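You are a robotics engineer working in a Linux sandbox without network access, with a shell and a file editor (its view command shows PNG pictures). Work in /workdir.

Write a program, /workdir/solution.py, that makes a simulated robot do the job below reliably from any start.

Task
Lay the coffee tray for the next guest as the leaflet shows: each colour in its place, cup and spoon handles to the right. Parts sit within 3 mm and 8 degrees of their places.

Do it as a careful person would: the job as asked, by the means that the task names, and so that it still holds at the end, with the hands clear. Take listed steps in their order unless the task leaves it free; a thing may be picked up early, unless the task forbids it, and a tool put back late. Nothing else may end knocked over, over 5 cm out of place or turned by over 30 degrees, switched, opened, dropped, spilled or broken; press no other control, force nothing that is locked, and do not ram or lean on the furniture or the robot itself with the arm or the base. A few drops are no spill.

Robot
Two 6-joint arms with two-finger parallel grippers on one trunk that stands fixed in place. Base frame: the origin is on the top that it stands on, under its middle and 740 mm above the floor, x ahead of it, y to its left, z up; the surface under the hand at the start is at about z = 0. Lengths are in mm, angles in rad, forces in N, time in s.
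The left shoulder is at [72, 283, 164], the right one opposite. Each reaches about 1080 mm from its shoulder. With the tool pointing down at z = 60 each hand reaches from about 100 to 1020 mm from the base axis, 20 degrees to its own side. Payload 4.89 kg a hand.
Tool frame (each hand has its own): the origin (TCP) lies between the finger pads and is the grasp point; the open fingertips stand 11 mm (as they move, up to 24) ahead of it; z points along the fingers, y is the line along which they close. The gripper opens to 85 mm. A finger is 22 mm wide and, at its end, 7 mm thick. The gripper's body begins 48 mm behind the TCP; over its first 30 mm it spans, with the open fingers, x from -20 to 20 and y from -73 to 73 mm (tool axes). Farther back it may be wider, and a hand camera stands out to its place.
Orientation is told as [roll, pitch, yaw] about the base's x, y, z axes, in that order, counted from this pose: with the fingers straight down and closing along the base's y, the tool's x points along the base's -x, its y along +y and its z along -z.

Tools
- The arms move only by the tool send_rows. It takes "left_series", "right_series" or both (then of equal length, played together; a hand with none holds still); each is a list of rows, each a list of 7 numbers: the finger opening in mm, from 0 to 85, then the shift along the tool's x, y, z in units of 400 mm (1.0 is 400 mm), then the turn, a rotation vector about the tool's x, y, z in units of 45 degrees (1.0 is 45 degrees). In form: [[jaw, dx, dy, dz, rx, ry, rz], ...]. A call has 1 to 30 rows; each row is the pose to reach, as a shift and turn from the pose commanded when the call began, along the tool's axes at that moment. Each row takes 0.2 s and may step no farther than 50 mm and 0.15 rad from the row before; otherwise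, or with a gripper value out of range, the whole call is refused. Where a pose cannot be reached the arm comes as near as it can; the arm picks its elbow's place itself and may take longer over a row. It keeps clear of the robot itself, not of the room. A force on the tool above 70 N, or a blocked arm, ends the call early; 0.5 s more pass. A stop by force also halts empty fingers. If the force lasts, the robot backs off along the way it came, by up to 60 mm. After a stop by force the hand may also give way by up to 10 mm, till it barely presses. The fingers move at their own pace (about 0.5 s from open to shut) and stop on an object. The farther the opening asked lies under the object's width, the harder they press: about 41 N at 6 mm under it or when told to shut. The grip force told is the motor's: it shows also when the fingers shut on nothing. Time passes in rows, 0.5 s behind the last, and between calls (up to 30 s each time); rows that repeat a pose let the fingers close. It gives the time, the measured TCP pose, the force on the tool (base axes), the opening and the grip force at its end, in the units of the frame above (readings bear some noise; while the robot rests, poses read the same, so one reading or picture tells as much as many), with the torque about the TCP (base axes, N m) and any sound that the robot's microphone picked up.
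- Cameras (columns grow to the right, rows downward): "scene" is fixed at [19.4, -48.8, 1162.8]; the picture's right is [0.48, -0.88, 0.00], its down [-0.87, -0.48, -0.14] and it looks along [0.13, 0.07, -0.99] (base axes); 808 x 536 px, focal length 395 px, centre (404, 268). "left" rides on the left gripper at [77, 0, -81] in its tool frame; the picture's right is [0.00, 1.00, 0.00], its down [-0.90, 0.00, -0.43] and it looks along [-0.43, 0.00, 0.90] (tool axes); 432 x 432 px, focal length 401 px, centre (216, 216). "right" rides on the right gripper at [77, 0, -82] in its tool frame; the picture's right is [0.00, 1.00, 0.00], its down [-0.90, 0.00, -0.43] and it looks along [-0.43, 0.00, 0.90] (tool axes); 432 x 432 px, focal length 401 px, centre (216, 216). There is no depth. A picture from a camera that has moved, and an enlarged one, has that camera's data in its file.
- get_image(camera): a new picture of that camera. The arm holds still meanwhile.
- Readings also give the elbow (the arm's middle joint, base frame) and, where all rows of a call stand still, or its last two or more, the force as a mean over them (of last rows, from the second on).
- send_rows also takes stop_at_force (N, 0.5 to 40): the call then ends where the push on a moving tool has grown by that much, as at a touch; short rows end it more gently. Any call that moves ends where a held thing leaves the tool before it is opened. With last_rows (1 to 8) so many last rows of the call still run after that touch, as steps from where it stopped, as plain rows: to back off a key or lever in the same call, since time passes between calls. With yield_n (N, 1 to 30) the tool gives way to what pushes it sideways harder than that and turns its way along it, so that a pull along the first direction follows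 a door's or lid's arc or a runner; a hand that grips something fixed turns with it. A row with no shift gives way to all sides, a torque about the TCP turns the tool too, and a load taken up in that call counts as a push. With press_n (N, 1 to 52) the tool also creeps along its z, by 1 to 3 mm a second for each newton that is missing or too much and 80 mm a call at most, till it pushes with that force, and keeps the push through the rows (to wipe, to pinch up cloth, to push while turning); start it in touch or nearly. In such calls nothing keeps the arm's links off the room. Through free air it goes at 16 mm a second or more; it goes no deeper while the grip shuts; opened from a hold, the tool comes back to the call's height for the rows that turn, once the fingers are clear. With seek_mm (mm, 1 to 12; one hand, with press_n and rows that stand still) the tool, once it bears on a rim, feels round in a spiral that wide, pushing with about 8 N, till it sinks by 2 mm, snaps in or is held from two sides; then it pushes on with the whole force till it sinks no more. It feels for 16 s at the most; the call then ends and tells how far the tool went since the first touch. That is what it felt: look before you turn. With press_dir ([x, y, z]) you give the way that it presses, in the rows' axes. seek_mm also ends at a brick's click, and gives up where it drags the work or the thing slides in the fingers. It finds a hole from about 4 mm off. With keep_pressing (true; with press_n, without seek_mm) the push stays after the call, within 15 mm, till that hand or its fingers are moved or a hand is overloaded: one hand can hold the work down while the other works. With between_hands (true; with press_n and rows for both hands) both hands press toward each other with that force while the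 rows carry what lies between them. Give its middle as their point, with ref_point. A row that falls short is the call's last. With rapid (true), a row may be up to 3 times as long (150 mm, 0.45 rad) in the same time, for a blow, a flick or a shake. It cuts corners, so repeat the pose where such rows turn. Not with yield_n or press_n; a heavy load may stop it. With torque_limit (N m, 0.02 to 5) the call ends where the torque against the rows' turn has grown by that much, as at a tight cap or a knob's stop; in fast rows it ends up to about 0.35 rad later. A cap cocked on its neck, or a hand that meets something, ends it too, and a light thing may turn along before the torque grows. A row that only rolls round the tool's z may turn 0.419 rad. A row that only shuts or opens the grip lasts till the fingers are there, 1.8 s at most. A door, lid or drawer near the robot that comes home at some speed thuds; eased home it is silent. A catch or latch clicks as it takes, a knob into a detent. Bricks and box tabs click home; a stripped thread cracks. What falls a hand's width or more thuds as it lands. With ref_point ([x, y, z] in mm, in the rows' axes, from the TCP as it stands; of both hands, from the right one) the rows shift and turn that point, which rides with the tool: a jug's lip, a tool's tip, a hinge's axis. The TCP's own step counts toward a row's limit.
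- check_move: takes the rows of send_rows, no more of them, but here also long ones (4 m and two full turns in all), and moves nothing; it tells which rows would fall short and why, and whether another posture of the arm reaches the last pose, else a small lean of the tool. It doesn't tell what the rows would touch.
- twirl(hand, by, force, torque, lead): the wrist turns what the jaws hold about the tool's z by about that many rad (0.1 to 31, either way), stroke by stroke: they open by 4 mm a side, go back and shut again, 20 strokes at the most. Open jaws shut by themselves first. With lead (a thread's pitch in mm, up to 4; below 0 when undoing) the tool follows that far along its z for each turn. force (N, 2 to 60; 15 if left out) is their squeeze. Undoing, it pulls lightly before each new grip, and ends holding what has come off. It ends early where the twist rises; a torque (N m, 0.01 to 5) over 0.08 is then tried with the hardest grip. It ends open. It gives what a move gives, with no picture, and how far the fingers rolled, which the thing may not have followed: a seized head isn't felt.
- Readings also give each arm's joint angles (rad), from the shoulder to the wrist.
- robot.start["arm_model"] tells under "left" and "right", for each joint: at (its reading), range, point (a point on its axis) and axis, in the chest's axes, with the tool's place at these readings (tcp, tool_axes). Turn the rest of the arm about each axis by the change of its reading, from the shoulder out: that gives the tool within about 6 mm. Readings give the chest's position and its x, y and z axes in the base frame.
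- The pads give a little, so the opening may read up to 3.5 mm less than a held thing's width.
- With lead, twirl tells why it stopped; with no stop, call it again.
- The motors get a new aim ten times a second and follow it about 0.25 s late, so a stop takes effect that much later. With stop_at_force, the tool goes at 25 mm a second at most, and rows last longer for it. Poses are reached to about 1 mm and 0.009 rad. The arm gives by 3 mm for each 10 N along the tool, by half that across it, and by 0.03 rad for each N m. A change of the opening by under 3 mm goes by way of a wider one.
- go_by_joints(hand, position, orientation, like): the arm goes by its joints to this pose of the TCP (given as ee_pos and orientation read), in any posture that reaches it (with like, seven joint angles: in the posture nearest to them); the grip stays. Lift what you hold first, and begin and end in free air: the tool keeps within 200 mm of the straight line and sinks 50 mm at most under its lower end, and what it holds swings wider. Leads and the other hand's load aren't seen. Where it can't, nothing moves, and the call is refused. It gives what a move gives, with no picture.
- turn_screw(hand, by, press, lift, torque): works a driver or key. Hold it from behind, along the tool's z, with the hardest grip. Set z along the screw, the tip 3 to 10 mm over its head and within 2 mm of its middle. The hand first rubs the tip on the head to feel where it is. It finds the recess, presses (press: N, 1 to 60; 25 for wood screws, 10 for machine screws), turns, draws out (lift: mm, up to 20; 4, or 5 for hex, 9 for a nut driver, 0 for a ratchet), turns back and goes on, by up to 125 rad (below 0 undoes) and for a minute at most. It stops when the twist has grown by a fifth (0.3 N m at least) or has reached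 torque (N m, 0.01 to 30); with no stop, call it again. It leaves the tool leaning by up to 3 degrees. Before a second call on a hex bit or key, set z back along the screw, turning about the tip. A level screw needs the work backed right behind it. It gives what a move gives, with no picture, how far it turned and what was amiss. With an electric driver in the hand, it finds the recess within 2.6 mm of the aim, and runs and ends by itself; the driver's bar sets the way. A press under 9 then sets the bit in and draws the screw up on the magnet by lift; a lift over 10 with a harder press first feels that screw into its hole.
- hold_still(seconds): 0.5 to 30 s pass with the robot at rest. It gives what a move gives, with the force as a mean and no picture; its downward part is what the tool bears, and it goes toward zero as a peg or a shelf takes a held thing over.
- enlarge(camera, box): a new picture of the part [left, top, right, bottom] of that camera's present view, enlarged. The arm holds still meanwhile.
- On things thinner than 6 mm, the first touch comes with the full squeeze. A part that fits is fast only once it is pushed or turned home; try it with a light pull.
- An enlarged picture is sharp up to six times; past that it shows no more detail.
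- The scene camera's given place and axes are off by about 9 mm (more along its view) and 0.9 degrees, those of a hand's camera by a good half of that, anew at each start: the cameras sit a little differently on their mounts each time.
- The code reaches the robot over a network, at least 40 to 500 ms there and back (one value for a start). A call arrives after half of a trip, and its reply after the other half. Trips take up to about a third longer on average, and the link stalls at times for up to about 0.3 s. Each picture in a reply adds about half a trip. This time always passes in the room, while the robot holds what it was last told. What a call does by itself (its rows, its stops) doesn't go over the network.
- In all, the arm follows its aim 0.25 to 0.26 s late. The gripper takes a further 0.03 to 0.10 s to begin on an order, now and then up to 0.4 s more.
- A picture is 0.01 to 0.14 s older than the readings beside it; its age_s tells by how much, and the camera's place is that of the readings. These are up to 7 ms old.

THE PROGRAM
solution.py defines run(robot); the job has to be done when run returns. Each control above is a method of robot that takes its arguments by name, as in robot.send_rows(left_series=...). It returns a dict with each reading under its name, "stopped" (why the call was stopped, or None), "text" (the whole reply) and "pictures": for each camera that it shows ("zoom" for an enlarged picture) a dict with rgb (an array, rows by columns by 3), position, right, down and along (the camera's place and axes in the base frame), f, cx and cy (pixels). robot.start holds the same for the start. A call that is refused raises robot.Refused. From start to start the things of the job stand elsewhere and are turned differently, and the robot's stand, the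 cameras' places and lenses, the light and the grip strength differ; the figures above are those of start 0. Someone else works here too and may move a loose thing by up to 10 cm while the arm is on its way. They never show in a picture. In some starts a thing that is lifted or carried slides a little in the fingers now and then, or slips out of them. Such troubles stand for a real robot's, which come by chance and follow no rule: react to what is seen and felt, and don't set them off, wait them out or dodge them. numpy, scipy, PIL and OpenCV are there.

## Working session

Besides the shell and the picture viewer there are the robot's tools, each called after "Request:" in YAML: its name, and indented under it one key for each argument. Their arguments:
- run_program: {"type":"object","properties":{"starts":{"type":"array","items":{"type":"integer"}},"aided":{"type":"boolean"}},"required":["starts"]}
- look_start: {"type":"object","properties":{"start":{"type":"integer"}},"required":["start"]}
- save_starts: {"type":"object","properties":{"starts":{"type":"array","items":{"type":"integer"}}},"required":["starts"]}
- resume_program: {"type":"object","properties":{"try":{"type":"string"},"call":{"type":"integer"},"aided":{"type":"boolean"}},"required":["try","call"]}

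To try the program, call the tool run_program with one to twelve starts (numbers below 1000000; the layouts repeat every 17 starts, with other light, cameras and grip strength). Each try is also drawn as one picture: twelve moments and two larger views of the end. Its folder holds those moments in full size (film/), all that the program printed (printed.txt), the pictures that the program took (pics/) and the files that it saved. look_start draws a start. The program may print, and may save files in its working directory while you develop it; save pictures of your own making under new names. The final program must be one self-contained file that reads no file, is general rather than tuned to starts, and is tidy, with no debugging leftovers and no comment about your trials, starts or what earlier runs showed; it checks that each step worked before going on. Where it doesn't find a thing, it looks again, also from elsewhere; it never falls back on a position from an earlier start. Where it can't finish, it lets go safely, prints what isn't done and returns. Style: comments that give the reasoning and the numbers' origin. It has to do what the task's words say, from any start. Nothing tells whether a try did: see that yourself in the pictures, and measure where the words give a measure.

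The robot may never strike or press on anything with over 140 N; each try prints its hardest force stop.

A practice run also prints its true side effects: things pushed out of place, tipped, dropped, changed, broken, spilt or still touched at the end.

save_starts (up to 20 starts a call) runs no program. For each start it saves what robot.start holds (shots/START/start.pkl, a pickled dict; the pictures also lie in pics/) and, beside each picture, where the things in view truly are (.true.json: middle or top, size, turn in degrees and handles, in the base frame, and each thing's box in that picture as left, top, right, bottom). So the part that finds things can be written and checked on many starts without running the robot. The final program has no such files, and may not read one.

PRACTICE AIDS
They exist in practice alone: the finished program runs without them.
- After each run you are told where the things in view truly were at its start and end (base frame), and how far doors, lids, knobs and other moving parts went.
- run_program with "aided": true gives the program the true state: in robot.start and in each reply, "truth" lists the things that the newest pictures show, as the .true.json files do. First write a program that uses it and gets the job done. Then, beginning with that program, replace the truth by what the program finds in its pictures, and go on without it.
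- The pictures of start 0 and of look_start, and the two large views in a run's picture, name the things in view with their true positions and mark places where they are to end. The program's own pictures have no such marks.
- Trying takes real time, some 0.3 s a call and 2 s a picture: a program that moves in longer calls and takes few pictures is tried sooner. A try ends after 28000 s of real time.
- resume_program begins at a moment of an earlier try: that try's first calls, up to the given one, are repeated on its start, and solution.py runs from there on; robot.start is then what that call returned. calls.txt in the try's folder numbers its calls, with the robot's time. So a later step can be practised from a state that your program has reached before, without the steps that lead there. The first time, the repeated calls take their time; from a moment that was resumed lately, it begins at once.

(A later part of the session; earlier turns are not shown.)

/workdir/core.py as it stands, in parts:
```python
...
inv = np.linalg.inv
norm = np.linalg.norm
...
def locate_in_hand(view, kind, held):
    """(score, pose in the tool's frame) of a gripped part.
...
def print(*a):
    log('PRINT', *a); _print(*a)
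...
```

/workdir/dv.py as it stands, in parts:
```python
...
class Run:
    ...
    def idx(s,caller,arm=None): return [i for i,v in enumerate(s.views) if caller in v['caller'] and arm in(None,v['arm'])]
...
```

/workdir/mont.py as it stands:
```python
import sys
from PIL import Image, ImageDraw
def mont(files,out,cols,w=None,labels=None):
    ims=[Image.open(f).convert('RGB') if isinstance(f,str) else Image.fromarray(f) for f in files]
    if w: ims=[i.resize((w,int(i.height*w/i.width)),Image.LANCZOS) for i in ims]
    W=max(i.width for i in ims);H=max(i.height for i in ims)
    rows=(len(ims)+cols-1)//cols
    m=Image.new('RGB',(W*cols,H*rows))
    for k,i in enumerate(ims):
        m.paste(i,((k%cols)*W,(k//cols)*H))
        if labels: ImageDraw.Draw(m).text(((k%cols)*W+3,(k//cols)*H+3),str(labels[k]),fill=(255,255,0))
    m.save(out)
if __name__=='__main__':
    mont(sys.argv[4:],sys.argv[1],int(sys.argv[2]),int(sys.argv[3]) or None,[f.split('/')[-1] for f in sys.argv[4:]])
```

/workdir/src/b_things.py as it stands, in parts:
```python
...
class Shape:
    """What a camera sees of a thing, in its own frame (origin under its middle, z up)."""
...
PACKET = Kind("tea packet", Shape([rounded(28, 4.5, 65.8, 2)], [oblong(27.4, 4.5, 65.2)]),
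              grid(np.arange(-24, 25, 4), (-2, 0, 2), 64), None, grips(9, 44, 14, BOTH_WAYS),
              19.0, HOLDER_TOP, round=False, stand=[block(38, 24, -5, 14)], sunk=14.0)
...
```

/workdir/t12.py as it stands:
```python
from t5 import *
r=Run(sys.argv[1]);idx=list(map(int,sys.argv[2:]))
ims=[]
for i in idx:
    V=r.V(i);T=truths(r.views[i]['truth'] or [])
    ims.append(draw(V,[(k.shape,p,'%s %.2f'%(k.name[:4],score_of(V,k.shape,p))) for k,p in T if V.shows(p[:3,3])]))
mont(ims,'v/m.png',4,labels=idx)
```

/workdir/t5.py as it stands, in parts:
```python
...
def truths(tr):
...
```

View /workdir/runs/013_start0/film.png

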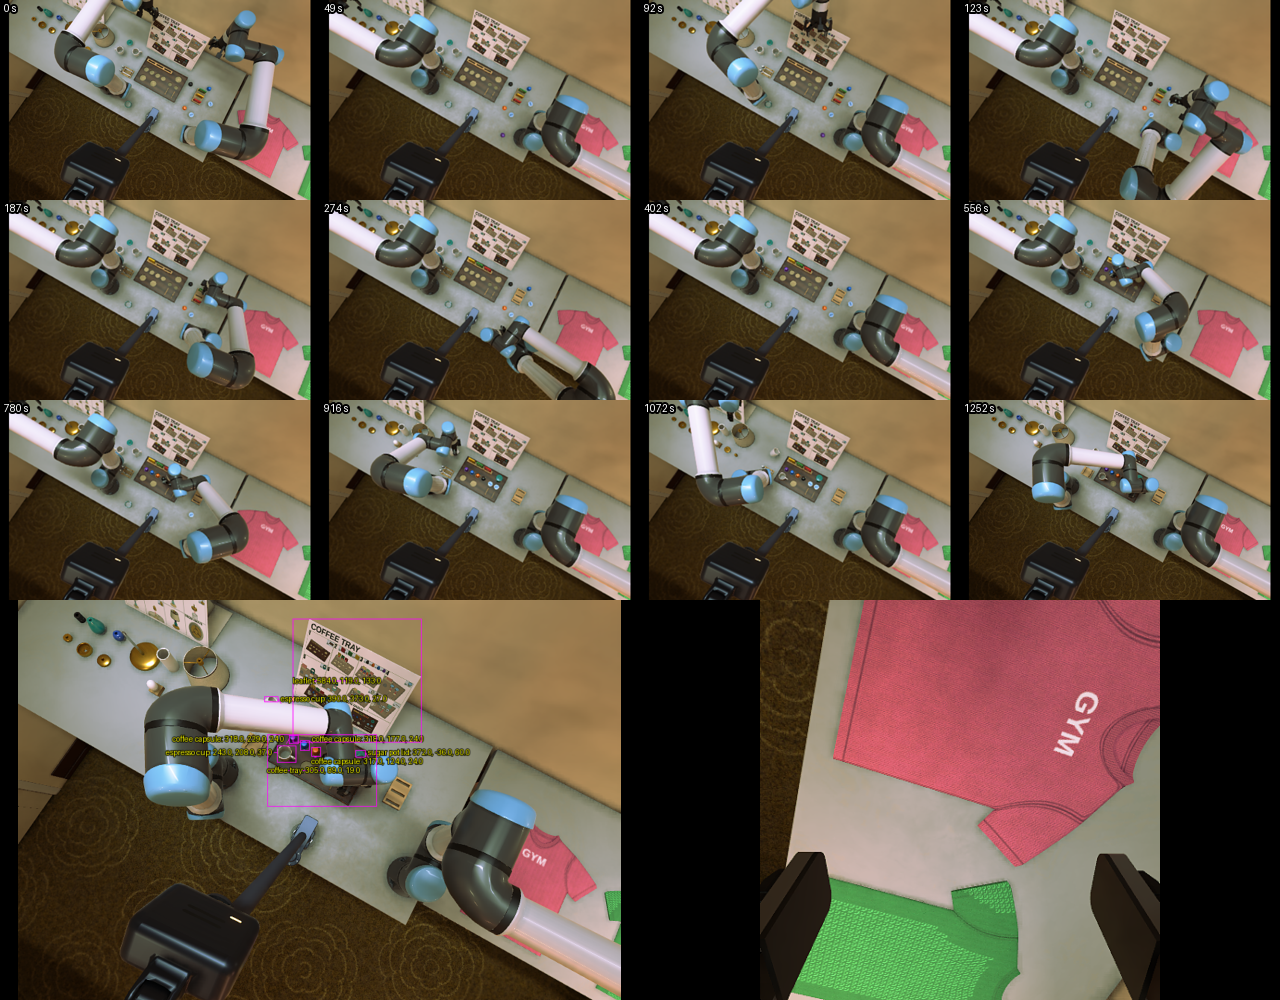

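```bash
cd /workdir && grep -v "checkpoint\|  handle" runs/013_start0/dev.txt | cut -c1-190 | awk '$1>892' | head -120
```

```text
 892.8   tray 0.96 [0.43 0.33] 0.13
 892.8   laid 122 0.93 [-0.15 -0.57] -0.0 TRUE-est [-0.1 -0.  -0.5] yaw  tilt 0
 892.8 == cup 1
 892.8 plan left 1.0 (array([-52.,  -0.,   0.]), array([-90.,  -0.,   0.]))
 898.4   close 123 0.74 [393.98 367.13   0.  ] [ 0.59 -0.41] -52.1 TRUE-est [-1.6 -1.1  0.1] yaw -0.9 tilt 0
 904.2   grip 53.5 [ 0.27 -0.39 -0.85]
 908.8      in hand 0.03 [ 1.5 -0.2  0.2] 0.0 | 0.09 [ 6.9 -0.2 -0.9] 0.0 | 0.45 [28.3  0.2  9.8] 30.6 |
 908.8   held 124 0.45 [28.35  0.2   9.76] [-0.  30.6 -0. ] 53.7 TRUE-est [-1.4  1.9  3. ] yaw -0.4 tilt 42
 908.8   tray 0.84 [ 0.31 -0.18] 0.12
 912.1    call 379 SAYS ["left hand out of reach, approached as far as the arm can: row 6 (row 6: the arm would meet the robot's body; short by 2.0 mm and 0.105 rad)"]
 918.2   over [ 0.89  0.06 16.8 ] [ 0.89  0.06 16.8 ]
 919.5   down True [-0.41 -0.24 16.8 ]
 936.6    call 384 SAYS ['the left tool went since the first touch: [-0.9, 2.0, -0.1]']
 936.6   seek [-0.91  2.06 16.6 ]
 940.8 MISHAP the left hand fell short of its goal
 940.8 plan left 3.4 (array([128.,  -0.,   0.]), array([90., -0.,  0.]))
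 949.1   close 125 0.41 [396.6  364.73   0.  ] [ 2.62 -2.39] -52.1 TRUE-est [-14.2  16.3  -0.9] yaw -0.9 tilt 48
 952.6 MISHAP it is not where it was seen
 952.6 plan left 5.5 (array([-52.,  -0.,   0.]), array([110.,  -0.,   0.]))
 960.9   close 126 0.74 [346.53 484.77   0.  ] [ 0.34 -0.56] 108.1 TRUE-est [0.9 0.1 0.1] yaw 0.9 tilt 0
 966.9   grip 54.0 [-0.05 -0.21 -0.75]
 974.7      in hand 0.60 [ 0.2  0.2 -0. ] -0.2 | 0.60 [-0.1  0.2  0.2] -0.4 | 0.64 [-0.5  0.2  0.3] -0.6 |
 974.7   held 127 0.6 [ 0.23  0.24 -0.03] [-0.  -0.2  0. ] 54.0 TRUE-est [-0.3  0.2 -0.4] yaw 1.0 tilt 0
 974.7   tray 0.68 [-0.23  0.29] 0.11
 978.8   over [-0.53  0.43 11.03] [-0.21  0.17 11.31]
 981.2   down True [-0.63  0.73  1.13]
 986.4   tray 0.88 [-0.01  0.53] 0.13
 986.4   laid 128 0.67 [-0.36  0.55] 0.3 TRUE-est [-1.3  0.  -0.4] yaw 0.6 tilt 0
 986.4 == cup 2
 989.6    zoom 130 cup 0.28 0.0 [394.24 367.08]
1018.0    zoom 136 cup 0.32 0.0 [396.35 366.61]
1045.0    zoom 141 capsule 0.37 0.0 [ 52.28 -16.96]
1072.0 NOT FOUND
1072.0 == spoon 1
1072.0 plan left 8.8 (array([-90.,  37.,   0.]), array([-90.,  37.,   0.]))
1080.0   close 145 0.66 [207.48 360.68  13.  ] [ 1.24 -1.57] -89.5 TRUE-est [-0.5  2.2 -0.5] yaw -0.5 tilt 0
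1084.7   grip 8.0 [-0.15  0.06 -0.3 ]
1090.6      in hand 0.72 [-0.3  0.1 -0. ] -0.0 | 0.83 [-1.3  0.   4.2] -0.0 | 0.81 [ 0.6  0.2 -0.2] -3.8 |
1090.6   held 146 0.83 [-1.32  0.01  4.16] [-0. -0. -0.] 8.0 TRUE-est [0.6 0.8 3.2] yaw 0.0 tilt 2
1090.6   tray 0.66 [0.22 0.21] 0.12
1093.9   over [0.43 0.1  8.3 ] [0.16 0.04 8.49]
1096.4   down True [-0.97  1.5  -0.9 ]
1101.5   tray 0.81 [0.38 0.09] 0.14
1101.5   laid 147 0.0 [0. 0.] -0.0 TRUE-est [-0.8  1.8  1. ] yaw -0.1 tilt 5
1101.5 MISHAP it does not sit in its place
1101.5 plan left 7.4 (array([-90.,  30.,   0.]), array([-90.,  30.,   0.]))
1108.3   close 148 0.82 [243.59 361.66  13.  ] [ 0.91 -1.64] -89.5 TRUE-est [-0.6  1.2 -0.5] yaw -0.5 tilt 0
1112.8   grip 8.0 [-0.39  0.36 -0.47]
1119.0      in hand 0.72 [-1.3  0.1  0. ] -0.1 | 0.82 [-1.6  0.1  1.8] -0.1 | 0.83 [-1.5  0.1  2. ] -1.0 |
1119.0   held 149 0.82 [-1.62  0.12  1.84] [ 0.  -0.1 -0. ] 8.0 TRUE-est [-0.2  1.8  1.9] yaw 0.0 tilt 2
1119.0   tray 0.73 [ 0.44 -0.19] 0.14
1122.2   over [-0.35 -0.43  9.52] [-0.13 -0.17  8.95]
1123.5   down True [0.45 0.07 8.52]
1129.7    call 468 send_rows STOPPED stopped in row 3 (left hand): it sank and bears again, or is held from two sides; the commanded pose is now the measured one
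1129.7    call 468 SAYS ['the left tool went since the first touch: [1.0, 2.7, -0.2]']
1129.7   seek [1.65 2.47 3.52]
1134.5 refind tray 0.6125264804708705
1134.5 TRAY MOVED [-0.04  0.25] 0.02
1142.5      in hand 0.86 [ 0.7 -0.  -0. ] 0.0 | 0.90 [ 1.   0.  -0.7] -0.0 | 0.88 [ 1.1 -0.  -0.9] -1.0 |
1142.5   held 151 0.86 [ 0.67 -0.03 -0.  ] [ 0.  0. -0.] 8.0 TRUE-est [0.4 1.2 1.5] yaw -0.2 tilt 2
1142.5   tray 0.69 [ 0.29 -0.25] 0.16
1145.7   over [-0.39  1.31  9.56] [-0.15  0.51  8.97]
1147.6   down True [0.61 1.61 4.16]
1152.4    call 477 send_rows STOPPED stopped in row 3 (left hand): it sank and bears again, or is held from two sides; the commanded pose is now the measured one
1152.4    call 477 SAYS ['the left tool went since the first touch: [-1.6, -0.6, 0.0]']
1152.4   seek [-1.09  1.21  4.06]
1157.2 refind tray 0.6655145041660075
1157.2 TRAY MOVED [-0.18  0.04] -0.11
1165.0      in hand 0.94 [ 0. -0. -0.] -0.0 | 0.84 [-0.2 -0.1  0.8] -0.0 | 0.84 [-0.2 -0.1  0.8] 0.1 |
1165.0   held 153 0.94 [ 0.04 -0.01 -0.03] [ 0. -0. -0.] 8.0 TRUE-est [-0.3  0.7  2. ] yaw -0.2 tilt 2
1165.0   tray 0.71 [ 0.06 -0.29] 0.06
1168.4   over [-0.66 -0.31  9.6 ] [-0.26 -0.13  9.  ]
1170.0   down True [-1.26 -1.01  7.5 ]
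1177.1    call 486 send_rows STOPPED stopped in row 3 (left hand): it sank and bears again, or is held from two sides; the commanded pose is now the measured one
1177.1    call 486 SAYS ['the left tool went since the first touch: [2.0, 1.2, -3.4]']
1177.1   seek [1.24 0.29 4.1 ]
1181.9 refind tray 0.6233397592814243
1181.9 TRAY MOVED [-0.26 -0.02] -0.06
1189.6      in hand 0.89 [-0.2 -0.  -0.1] -0.0 | 0.91 [ 0.   0.  -0.8] -0.1 | 0.93 [ 0.2 -0.  -1. ] -0.9 |
1189.6   held 155 0.89 [-0.19 -0.02 -0.05] [ 0. -0. -0.] 8.0 TRUE-est [0.1 0.8 1.8] yaw 0.0 tilt 2
1189.6   tray 0.68 [ 0.24 -0.4 ] -0.03
1192.8   over [0.22 1.27 9.66] [0.09 0.51 9.02]
1194.9   down True [0.42 1.17 4.06]
1199.7    call 495 send_rows STOPPED stopped in row 3 (left hand): it sank and bears again, or is held from two sides; the commanded pose is now the measured one
1199.7    call 495 SAYS ['the left tool went since the first touch: [-1.4, -2.1, 0.0]']
1199.7   seek [-1.18 -0.73  3.96]
1204.5 refind tray 0.6094387399690437
1204.5 TRAY MOVED [-0.21  0.28] -0.12
1215.2   over [-0.34 -0.1  10.8 ] [-0.13 -0.04 10.92]
1216.7   down True [0.46 0.7  6.8 ]
1221.5    call 503 send_rows STOPPED stopped in row 3 (left hand): it sank and bears again, or is held from two sides; the commanded pose is now the measured one
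1221.5    call 503 SAYS ['the left tool went since the first touch: [-2.7, 0.0, -0.1]']
1221.5   seek [-2.14  0.5   6.5 ]
1224.9 MISHAP it would not go into its seat
1224.9 plan left 21.5 (array([-90.,  37.,   0.]), array([-90.,  37.,   0.]))
1229.8   close 157 0.82 [241.68 363.44  13.  ] [-1.91  1.78] -89.2 TRUE-est [ 0.3  0.4 -0.5] yaw -0.8 tilt 0
1234.3   grip 8.3 [0.02 0.66 0.2 ]
1240.5      in hand 0.75 [ 0.4 -0.3 -0. ] 0.0 | 0.81 [ 0.5 -0.3 -0.1] 0.1 | 0.77 [ 0.4 -0.3 -0.2] 1.1 |
1240.5   held 158 0.75 [ 0.44 -0.27 -0.02] [-0.  0.  0.] 8.3 TRUE-est [ 0.2 -0.1  0.4] yaw -0.7 tilt 0
1240.5   tray 0.65 [ 0.09 -0.14] -0.14
1243.8   over [0.56 1.43 9.17] [0.22 0.57 8.83]
1246.1   down True [ 0.26  0.93 -0.63]
1251.3 Traceback (most recent call last):
  File "solution.py", line 1634, in run
    else: _real_run(p)
          ~~~~~~~~~^^^
  File "solution.py", line 1551, in run
    finish(job)
    ~~~~~~^^^^^
  File "solution.py", line 1560, in finish
    job.lay(place)
    ~~~~~~~^^^^^^^
  File "solution.py", line 1535, in lay
    return self.attempt(place)
           ~~~~~~~~~~~~^^^^^^^
  File "solution.py", line 1530, in attempt
    self.inspect(place)
    ~~~~~~~~~~~~^^^^^^^
  File "solution.py", line 1479, in inspect
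    view = self.look_at(self.arm, apply(self.goal(place), kind.middle), 220)
```

```bash
cd /workdir && python3 t12.py runs/013_start0 123 124 125 127 128 47 147 146 && python3 - <<'E'
from dv import *
r=Run('runs/013_start0')
for n,k,kw,res in r.calls:
    if 368<=n<=390:
        print(n,k,len(kw.get('left_series',[])),{a:b for a,b in kw.items() if 'series' not in a},res.get('clock'),res.get('left_ee_pos'),res.get('left_orientation'),res.get('left_wrist_force'),res.get('left_moment'),res.get('left_grip_width'),res.get('left_finger_force'),res.get('sound'))
E
```

```text
   0.0 PRINT 368 send_rows 5 {} 892.8 [381.5, -50.4, 177.2] [0.0, 0.295, -1.049] [0.8, 0.3, -0.5] [0.02, 0.01, -0.03] 85.3 0.1 None
368 send_rows 5 {} 892.8 [381.5, -50.4, 177.2] [0.0, 0.295, -1.049] [0.8, 0.3, -0.5] [0.02, 0.01, -0.03] 85.3 0.1 None
   0.0 PRINT 369 get_image 0 {'camera': 'left'} None None None None None None None None
369 get_image 0 {'camera': 'left'} None None None None None None None None
   0.0 PRINT 370 send_rows 13 {} 896.6 [392.7, 365.8, 105.8] [0.0, -0.003, -0.906] [0.0, -0.6, 0.7] [0.02, 0.01, -0.02] 69.2 0.1 None
370 send_rows 13 {} 896.6 [392.7, 365.8, 105.8] [0.0, -0.003, -0.906] [0.0, -0.6, 0.7] [0.02, 0.01, -0.02] 69.2 0.1 None
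   0.0 PRINT 371 send_rows 5 {'stop_at_force': 3} 898.4 [392.6, 368.7, 83.1] [0.0, -0.002, -0.908] [0.0, -0.4, -0.6] [-0.01, -0.03, -0.01] 69.2 0.0 None
371 send_rows 5 {'stop_at_force': 3} 898.4 [392.6, 368.7, 83.1] [0.0, -0.002, -0.908] [0.0, -0.4, -0.6] [-0.01, -0.03, -0.01] 69.2 0.0 None
   0.0 PRINT 372 get_image 0 {'camera': 'left'} None None None None None None None None
372 get_image 0 {'camera': 'left'} None None None None None None None None
   0.0 PRINT 373 send_rows 2 {} 900.0 [394.6, 368.7, 80.3] [0.0, -0.001, -0.906] [0.5, -1.1, -0.7] [0.0, 0.02, 0.02] 69.2 0.1 None
373 send_rows 2 {} 900.0 [394.6, 368.7, 80.3] [0.0, -0.001, -0.906] [0.5, -1.1, -0.7] [0.0, 0.02, 0.02] 69.2 0.1 None
   0.0 PRINT 374 send_rows 8 {'stop_at_force': 3} 902.3 [393.5, 367.2, 48.5] [0.002, 0.007, -0.915] [0.9, -0.8, 0.0] [0.05, 0.0, 0.03] 69.2 0.2 None
374 send_rows 8 {'stop_at_force': 3} 902.3 [393.5, 367.2, 48.5] [0.002, 0.007, -0.915] [0.9, -0.8, 0.0] [0.05, 0.0, 0.03] 69.2 0.2 None
   0.0 PRINT 375 send_rows 2 {} 904.2 [393.5, 367.1, 48.9] [0.002, 0.007, -0.915] [0.4, 0.1, -0.2] [-0.02, -0.02, 0.0] 53.5 40.0 None
375 send_rows 2 {} 904.2 [393.5, 367.1, 48.9] [0.002, 0.007, -0.915] [0.4, 0.1, -0.2] [-0.02, -0.02, 0.0] 53.5 40.0 None
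   0.0 PRINT 376 send_rows 4 {} 905.8 [392.7, 366.8, 70.0] [0.002, 0.007, -0.915] [0.3, -1.1, 0.0] [0.03, -0.02, -0.04] 53.5 39.7 None
376 send_rows 4 {} 905.8 [392.7, 366.8, 70.0] [0.002, 0.007, -0.915] [0.3, -1.1, 0.0] [0.03, -0.02, -0.04] 53.5 39.7 None
   0.0 PRINT 377 send_rows 11 {} 908.8 [244.2, 218.8, 87.3] [0.0, -0.004, -1.564] [0.5, 0.1, -0.9] [0.0, 0.01, -0.01] 53.7 39.3 None
377 send_rows 11 {} 908.8 [244.2, 218.8, 87.3] [0.0, -0.004, -1.564] [0.5, 0.1, -0.9] [0.0, 0.01, -0.01] 53.7 39.3 None
   0.0 PRINT 378 get_image 0 {'camera': 'left'} None None None None None None None None
378 get_image 0 {'camera': 'left'} None None None None None None None None
   0.0 PRINT 379 send_rows 7 {} 912.1 [243.8, 222.6, 91.0] [0.002, -0.426, -1.573] [0.1, 0.2, -1.3] [-0.01, 0.0, -0.01] 53.7 39.4 None
379 send_rows 7 {} 912.1 [243.8, 222.6, 91.0] [0.002, -0.426, -1.573] [0.1, 0.2, -1.3] [-0.01, 0.0, -0.01] 53.7 39.4 None
   0.0 PRINT 380 send_rows 14 {} 915.7 [392.8, 367.3, 78.7] [0.005, 0.003, -0.906] [0.1, 0.2, -1.3] [-0.01, -0.03, 0.06] 53.7 39.1 None
380 send_rows 14 {} 915.7 [392.8, 367.3, 78.7] [0.005, 0.003, -0.906] [0.1, 0.2, -1.3] [-0.01, -0.03, 0.06] 53.7 39.1 None
   0.0 PRINT 381 send_rows 3 {} 917.0 [395.0, 367.5, 65.8] [0.0, -0.002, -0.906] [-0.6, -0.3, 4.2] [0.05, 0.09, 0.01] 53.7 39.1 None
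381 send_rows 3 {} 917.0 [395.0, 367.5, 65.8] [0.0, -0.002, -0.906] [-0.6, -0.3, 4.2] [0.05, 0.09, 0.01] 53.7 39.1 None
   0.0 PRINT 382 send_rows 2 {} 918.2 [394.7, 367.4, 65.7] [0.005, 0.0, -0.916] [1.2, -1.3, 16.0] [0.1, 0.05, -0.01] 53.7 39.3 None
382 send_rows 2 {} 918.2 [394.7, 367.4, 65.7] [0.005, 0.0, -0.916] [1.2, -1.3, 16.0] [0.1, 0.05, -0.01] 53.7 39.3 None
   0.0 PRINT 383 send_rows 14 {'stop_at_force': 3} 919.5 [393.4, 367.1, 65.7] [0.005, 0.001, -0.915] [0.2, -0.4, 0.8] [0.0, -0.03, 0.01] 53.7 38.7 None
383 send_rows 14 {'stop_at_force': 3} 919.5 [393.4, 367.1, 65.7] [0.005, 0.001, -0.915] [0.2, -0.4, 0.8] [0.0, -0.03, 0.01] 53.7 38.7 None
   0.0 PRINT 384 send_rows 3 {'press_n': 5, 'seek_mm': 3, 'press_dir': [-0.0009999998333333417, -0.004999976666703333, 0.9999870000323333]} 936.6 [392.9, 369.4, 65.5] [-0.005, 0.005, -0.902] [-1.5, -2.1, 4.3] [-0.03, 0.16, 0.01] 53.7 39.0 None
384 send_rows 3 {'press_n': 5, 'seek_mm': 3, 'press_dir': [-0.0009999998333333417, -0.004999976666703333, 0.9999870000323333]} 936.6 [392.9, 369.4, 65.5] [-0.005, 0.005, -0.902] [-1.5, -2.1, 4.3] [-0.03, 0.16, 0.01] 53.7 39.0 None
   0.0 PRINT 385 send_rows 2 {} 938.8 [392.9, 369.4, 65.5] [-0.003, 0.005, -0.902] [0.3, -0.6, -0.8] [-0.01, -0.01, -0.06] 68.4 0.0 None
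385 send_rows 2 {} 938.8 [392.9, 369.4, 65.5] [-0.003, 0.005, -0.902] [0.3, -0.6, -0.8] [-0.01, -0.01, -0.06] 68.4 0.0 None
   0.0 PRINT 386 send_rows 6 {} 940.8 [391.9, 368.7, 125.0] [-0.003, 0.005, -0.911] [0.8, 1.2, -0.2] [0.04, -0.01, -0.02] 68.4 0.1 None
386 send_rows 6 {} 940.8 [391.9, 368.7, 125.0] [-0.003, 0.005, -0.911] [0.8, 1.2, -0.2] [0.04, -0.01, -0.02] 68.4 0.1 None
   0.0 PRINT 387 send_rows 28 {} 947.3 [395.0, 368.4, 104.0] [-0.005, 0.005, 2.227] [-0.2, -0.2, -0.7] [-0.02, -0.01, 0.03] 68.4 0.1 None
387 send_rows 28 {} 947.3 [395.0, 368.4, 104.0] [-0.005, 0.005, 2.227] [-0.2, -0.2, -0.7] [-0.02, -0.01, 0.03] 68.4 0.1 None
   0.0 PRINT 388 send_rows 5 {'stop_at_force': 3} 949.1 [393.9, 367.9, 82.6] [0.002, 0.003, 2.232] [-0.6, -0.3, 0.3] [0.0, 0.02, 0.0] 68.4 0.0 None
388 send_rows 5 {'stop_at_force': 3} 949.1 [393.9, 367.9, 82.6] [0.002, 0.003, 2.232] [-0.6, -0.3, 0.3] [0.0, 0.02, 0.0] 68.4 0.0 None
   0.0 PRINT 389 get_image 0 {'camera': 'left'} None None None None None None None None
389 get_image 0 {'camera': 'left'} None None None None None None None None
   0.0 PRINT 390 send_rows 2 {} 950.6 [393.9, 367.8, 82.9] [0.002, 0.003, 2.232] [-0.2, -0.4, 0.1] [-0.02, 0.01, -0.01] 68.4 0.0 None
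390 send_rows 2 {} 950.6 [393.9, 367.8, 82.9] [0.002, 0.003, 2.232] [-0.2, -0.4, 0.1] [-0.02, 0.01, -0.01] 68.4 0.0 None
```

View /workdir/v/m.png

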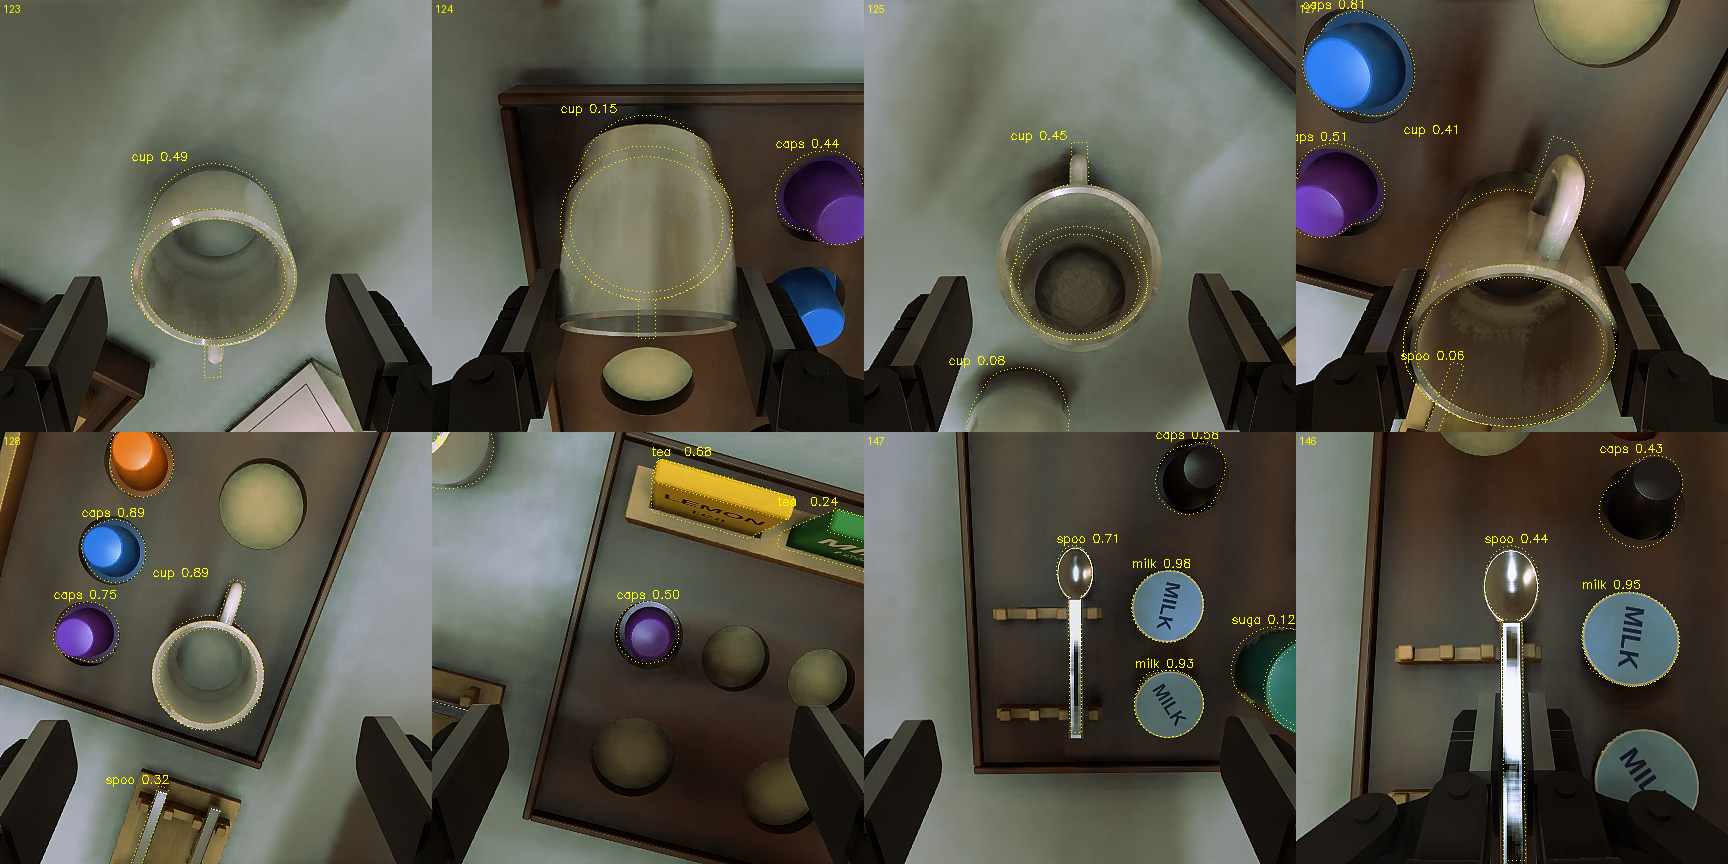

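```bash
cd /workdir && python3 t12.py runs/013_start0 35 38 43 46 94 112 118 121; sed -n 1,40p t5.py
```

```text
from dv import *
KINDS={'tea packet':PACKET,'coffee capsule':CAPSULE,'milk pot':MILK,'sugar pot':POT,'sugar pot lid':LID,'espresso cup':CUP,'espresso spoon':SPOON}
def truths(tr):
    out=[]
    th=tr['things'] if isinstance(tr,dict) else tr
    for t in th:
        k=KINDS.get(t['name'])
        if not k: continue
        c=np.array(t['centre'],float);y=np.radians(t['yaw'])
        if k is CUP: c[:2]-=11.5*np.array([np.cos(y),np.sin(y)])
        c[2]=t['foot_top_z'][0]
        out.append((k,frame(c,y)))
    return out
PAN={PACKET:[(.33,-1.65,-.76),(-.8,-.9,-1.23),(1.47,-.22,-1.31)],CAPSULE:[(.65,.88,-1.08),(-.62,.52,-1.05),(.85,-1.1,-1.12),(.18,-.1,-1.9)]}
if __name__=='__main__':
  for s in (1,10,15):
    r=Run('runs/006_start%d'%s)
    for i in r.idx('survey'):
        V=r.V(i);T=truths(r.views[i]['truth'])
        cam=V.pose;mid=cam[:3,3]-cam[:3,2]*cam[2,3]/cam[2,2]
        tray=r.tray[r.views[i]['arm']]
        cells=grid(np.arange(-330,330,15),np.arange(-500,500,15));cells=apply(tray,cells[(abs(cells[:,:2])>TRAY_HALF).any(1)&(cells[:,0]<130)])
        white=V.colour(cells)
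        t0=time.time();out=[]
        for k,_ in STEPS:
            poses=[frame((0,0,{PACKET:5,SPOON:13}[k]),-np.pi/2+a) for a in(-.1,-.05,0,.05,.1)] if k.stand else [frame()]
            want=[k.tint] if k.tint else [np.array(c)*(1,1,1)+(0,0,.65) for c in PAN[k]]
            for sc,p in search(V,Shape(CUP.shape.hulls,CUP.shape.faces[:1],CUP.shape.holes,True) if k is CUP else k.shape,poses,mid,(280,280),0.4):
                loc=apply(inv(tray),p[:3,3])
                if (abs(loc[:2])<TRAY_HALF).all() or not(AREA_X[0]<loc[0]<AREA_X[1] and AREA_Y[0]<loc[1]<AREA_Y[1]): continue
                d=[(norm(p[:2,3]-q[:2,3]),kk,q) for kk,q in T];d=min(d,key=lambda x:x[0]) if d else (99,None)
                ok=d[0]<7 and d[1] is k
                t=tint(V.colour(apply(p,k.patch)),white);lk=max(likeness(t,w) for w in want)
                if not ok and not lk>.2: continue
                h=''
                if k is CUP: p,h=turn_handle(V,p);h='h%.2f'%h
                sc2,p=refine(V,k.shape,p,on_table(p,not k.round),(3,2))
                t=tint(V.colour(apply(p,k.patch)),white);lk=max(likeness(t,w) for w in want)
                if ok: out.append('OK %s %.2f lk%.2f %s d%.1f %s'%(k.name,sc2,lk,t,norm(p[:2,3]-d[2][:2,3]),h+('' if k.round else ' a%.0f'%np.degrees(wrap(angles(p)[0]-angles(d[2])[0])))))
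                elif sc2>.5 and lk>.2: out.append('   x %s %.2f lk%.2f (%s) %s %s'%(k.name,sc2,lk,d[1].name if d[0]<25 else '',V.project(p[:3,3]).round(),h))
```

View /workdir/v/m.png

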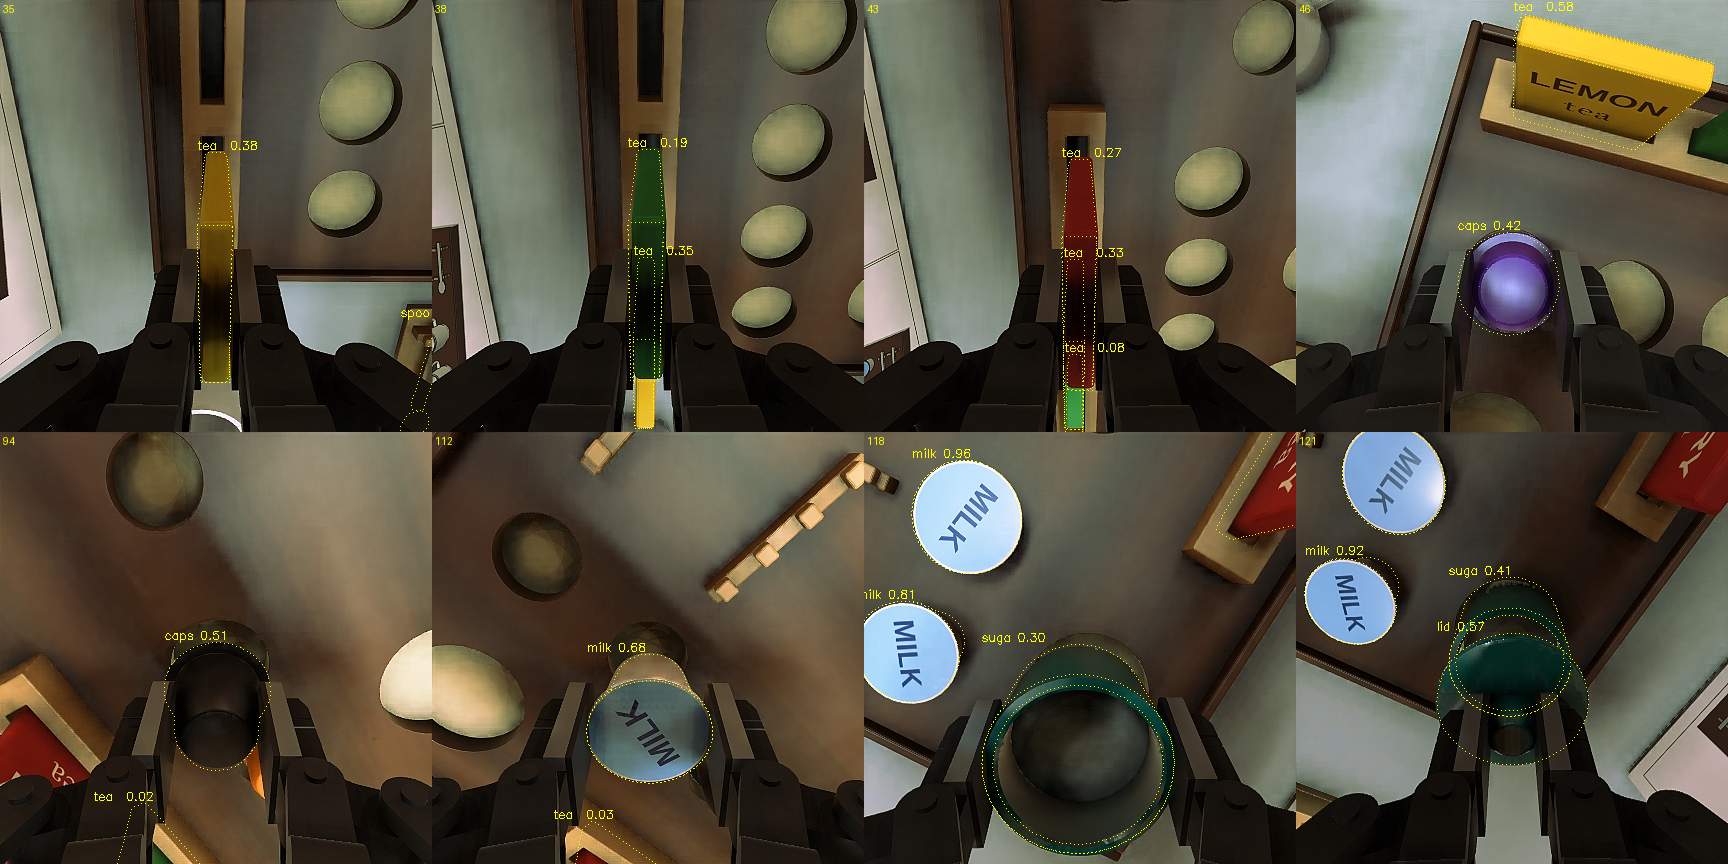

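```bash
cd /workdir && cat > t25.py <<'E'
from t5 import *
# in-hand packet fits, hull only vs. with face
import re
for d in ('runs/013_start0','runs/012_start1'):
    r=Run(d)
    for i in r.idx('insert'):
        if 'refind_tray' in r.views[i]['caller']: continue
        V=r.V(i);T=truths(r.views[i]['truth'] or [])
        T=[(norm(p[:3,3]-V.tool[:3,3]),k,p) for k,p in T]
        if not T: continue
        _,k,p=min(T,key=lambda t:t[0])
        if k is not PACKET: continue
        held=inv(V.tool)@p
        print(d,i);locate_in_hand(V,k,held)
        import copy;k2=copy.copy(k);k2.shape=Shape(k.shape.hulls);locate_in_hand(V,k2,held)
E
python3 t25.py 2>&1 | cut -c1-150
```

```text
   0.0 PRINT runs/013_start0 35
runs/013_start0 35
   0.0      in hand 0.80 [0.4 0.5 0.1] 0.0 | 0.83 [0.3 0.6 0.2] 0.1 | 0.81 [0.5 0.6 0.3] 0.5 |
   0.0      in hand 0.93 [0.4 0.5 0. ] 0.0 | 0.93 [0.4 0.6 0.2] 0.0 | 0.90 [0.4 0.6 0.2] 0.3 |
   0.0 PRINT runs/013_start0 38
runs/013_start0 38
   0.0      in hand 0.65 [0.8 0.8 0.1] -0.0 | 0.70 [0.6 0.8 0.3] -0.0 | 0.81 [ 9.   0.7 -3.4] 9.1 |
   0.0      in hand 0.79 [0.7 0.8 0.1] 0.0 | 0.90 [0.6 0.8 0.4] 0.0 | 0.90 [0.6 0.8 0.4] 0.3 |
   0.0 PRINT runs/013_start0 40
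runs/013_start0 40
   0.0      in hand 0.28 [0.2 0.7 0. ] 0.0 | 0.74 [-5.9  0.5 -1. ] 0.0 | 0.76 [-7.4  0.4 -4.3] -12.0 |
   0.0      in hand 0.29 [0.2 0.7 0. ] 0.0 | 0.81 [-5.8  0.5 -1.2] 0.0 | 0.88 [-7.3  0.4 -4.2] -11.5 |
   0.0 PRINT runs/013_start0 43
runs/013_start0 43
   0.0      in hand 0.70 [0.8 0.5 0. ] 0.0 | 0.70 [0.9 0.6 0. ] 0.1 | 0.77 [1.6 0.7 2. ] 6.1 |
   0.0      in hand 0.89 [0.8 0.5 0. ] 0.0 | 0.90 [0.9 0.6 0. ] 0.1 | 0.87 [1.3 0.7 1.3] 3.5 |
   0.0 PRINT runs/012_start1 1
runs/012_start1 1
   0.0      in hand 0.81 [ 0.1 -0.3 -0.1] -0.0 | 0.82 [ 0.3 -0.3 -0.3] -0.1 | 0.83 [ 2.1 -0.3  0.8] 8.7 |
   0.0      in hand 0.90 [ 0.  -0.3 -0. ] 0.0 | 0.90 [ 0.1 -0.3 -0.1] 0.0 | 0.89 [ 1.  -0.3  0.4] 3.4 |
   0.0 PRINT runs/012_start1 4
runs/012_start1 4
   0.0      in hand 0.70 [-0.3 -0.3 -0.1] -0.0 | 0.74 [ 0.3 -0.4 -0.6] 0.1 | 0.72 [ 1.  -0.3  0. ] 3.0 |
   0.0      in hand 0.83 [ 0.  -0.4 -0. ] 0.0 | 0.84 [ 0.6 -0.5 -0.8] 0.0 | 0.89 [ 0.7 -0.5 -0.8] 0.5 |
   0.0 PRINT runs/012_start1 7
runs/012_start1 7
   0.0      in hand 0.71 [-0.6 -0.6 -0.1] -0.1 | 0.68 [-0.1 -0.6 -0.5] -0.0 | 0.76 [13.4 -0.4 -7.9] 17.6 |
   0.0      in hand 0.90 [-0.6 -0.6 -0. ] -0.0 | 0.82 [-0.1 -0.6 -0.4] -0.0 | 0.87 [ 0.5 -0.6 -0.6] 0.8 |
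```

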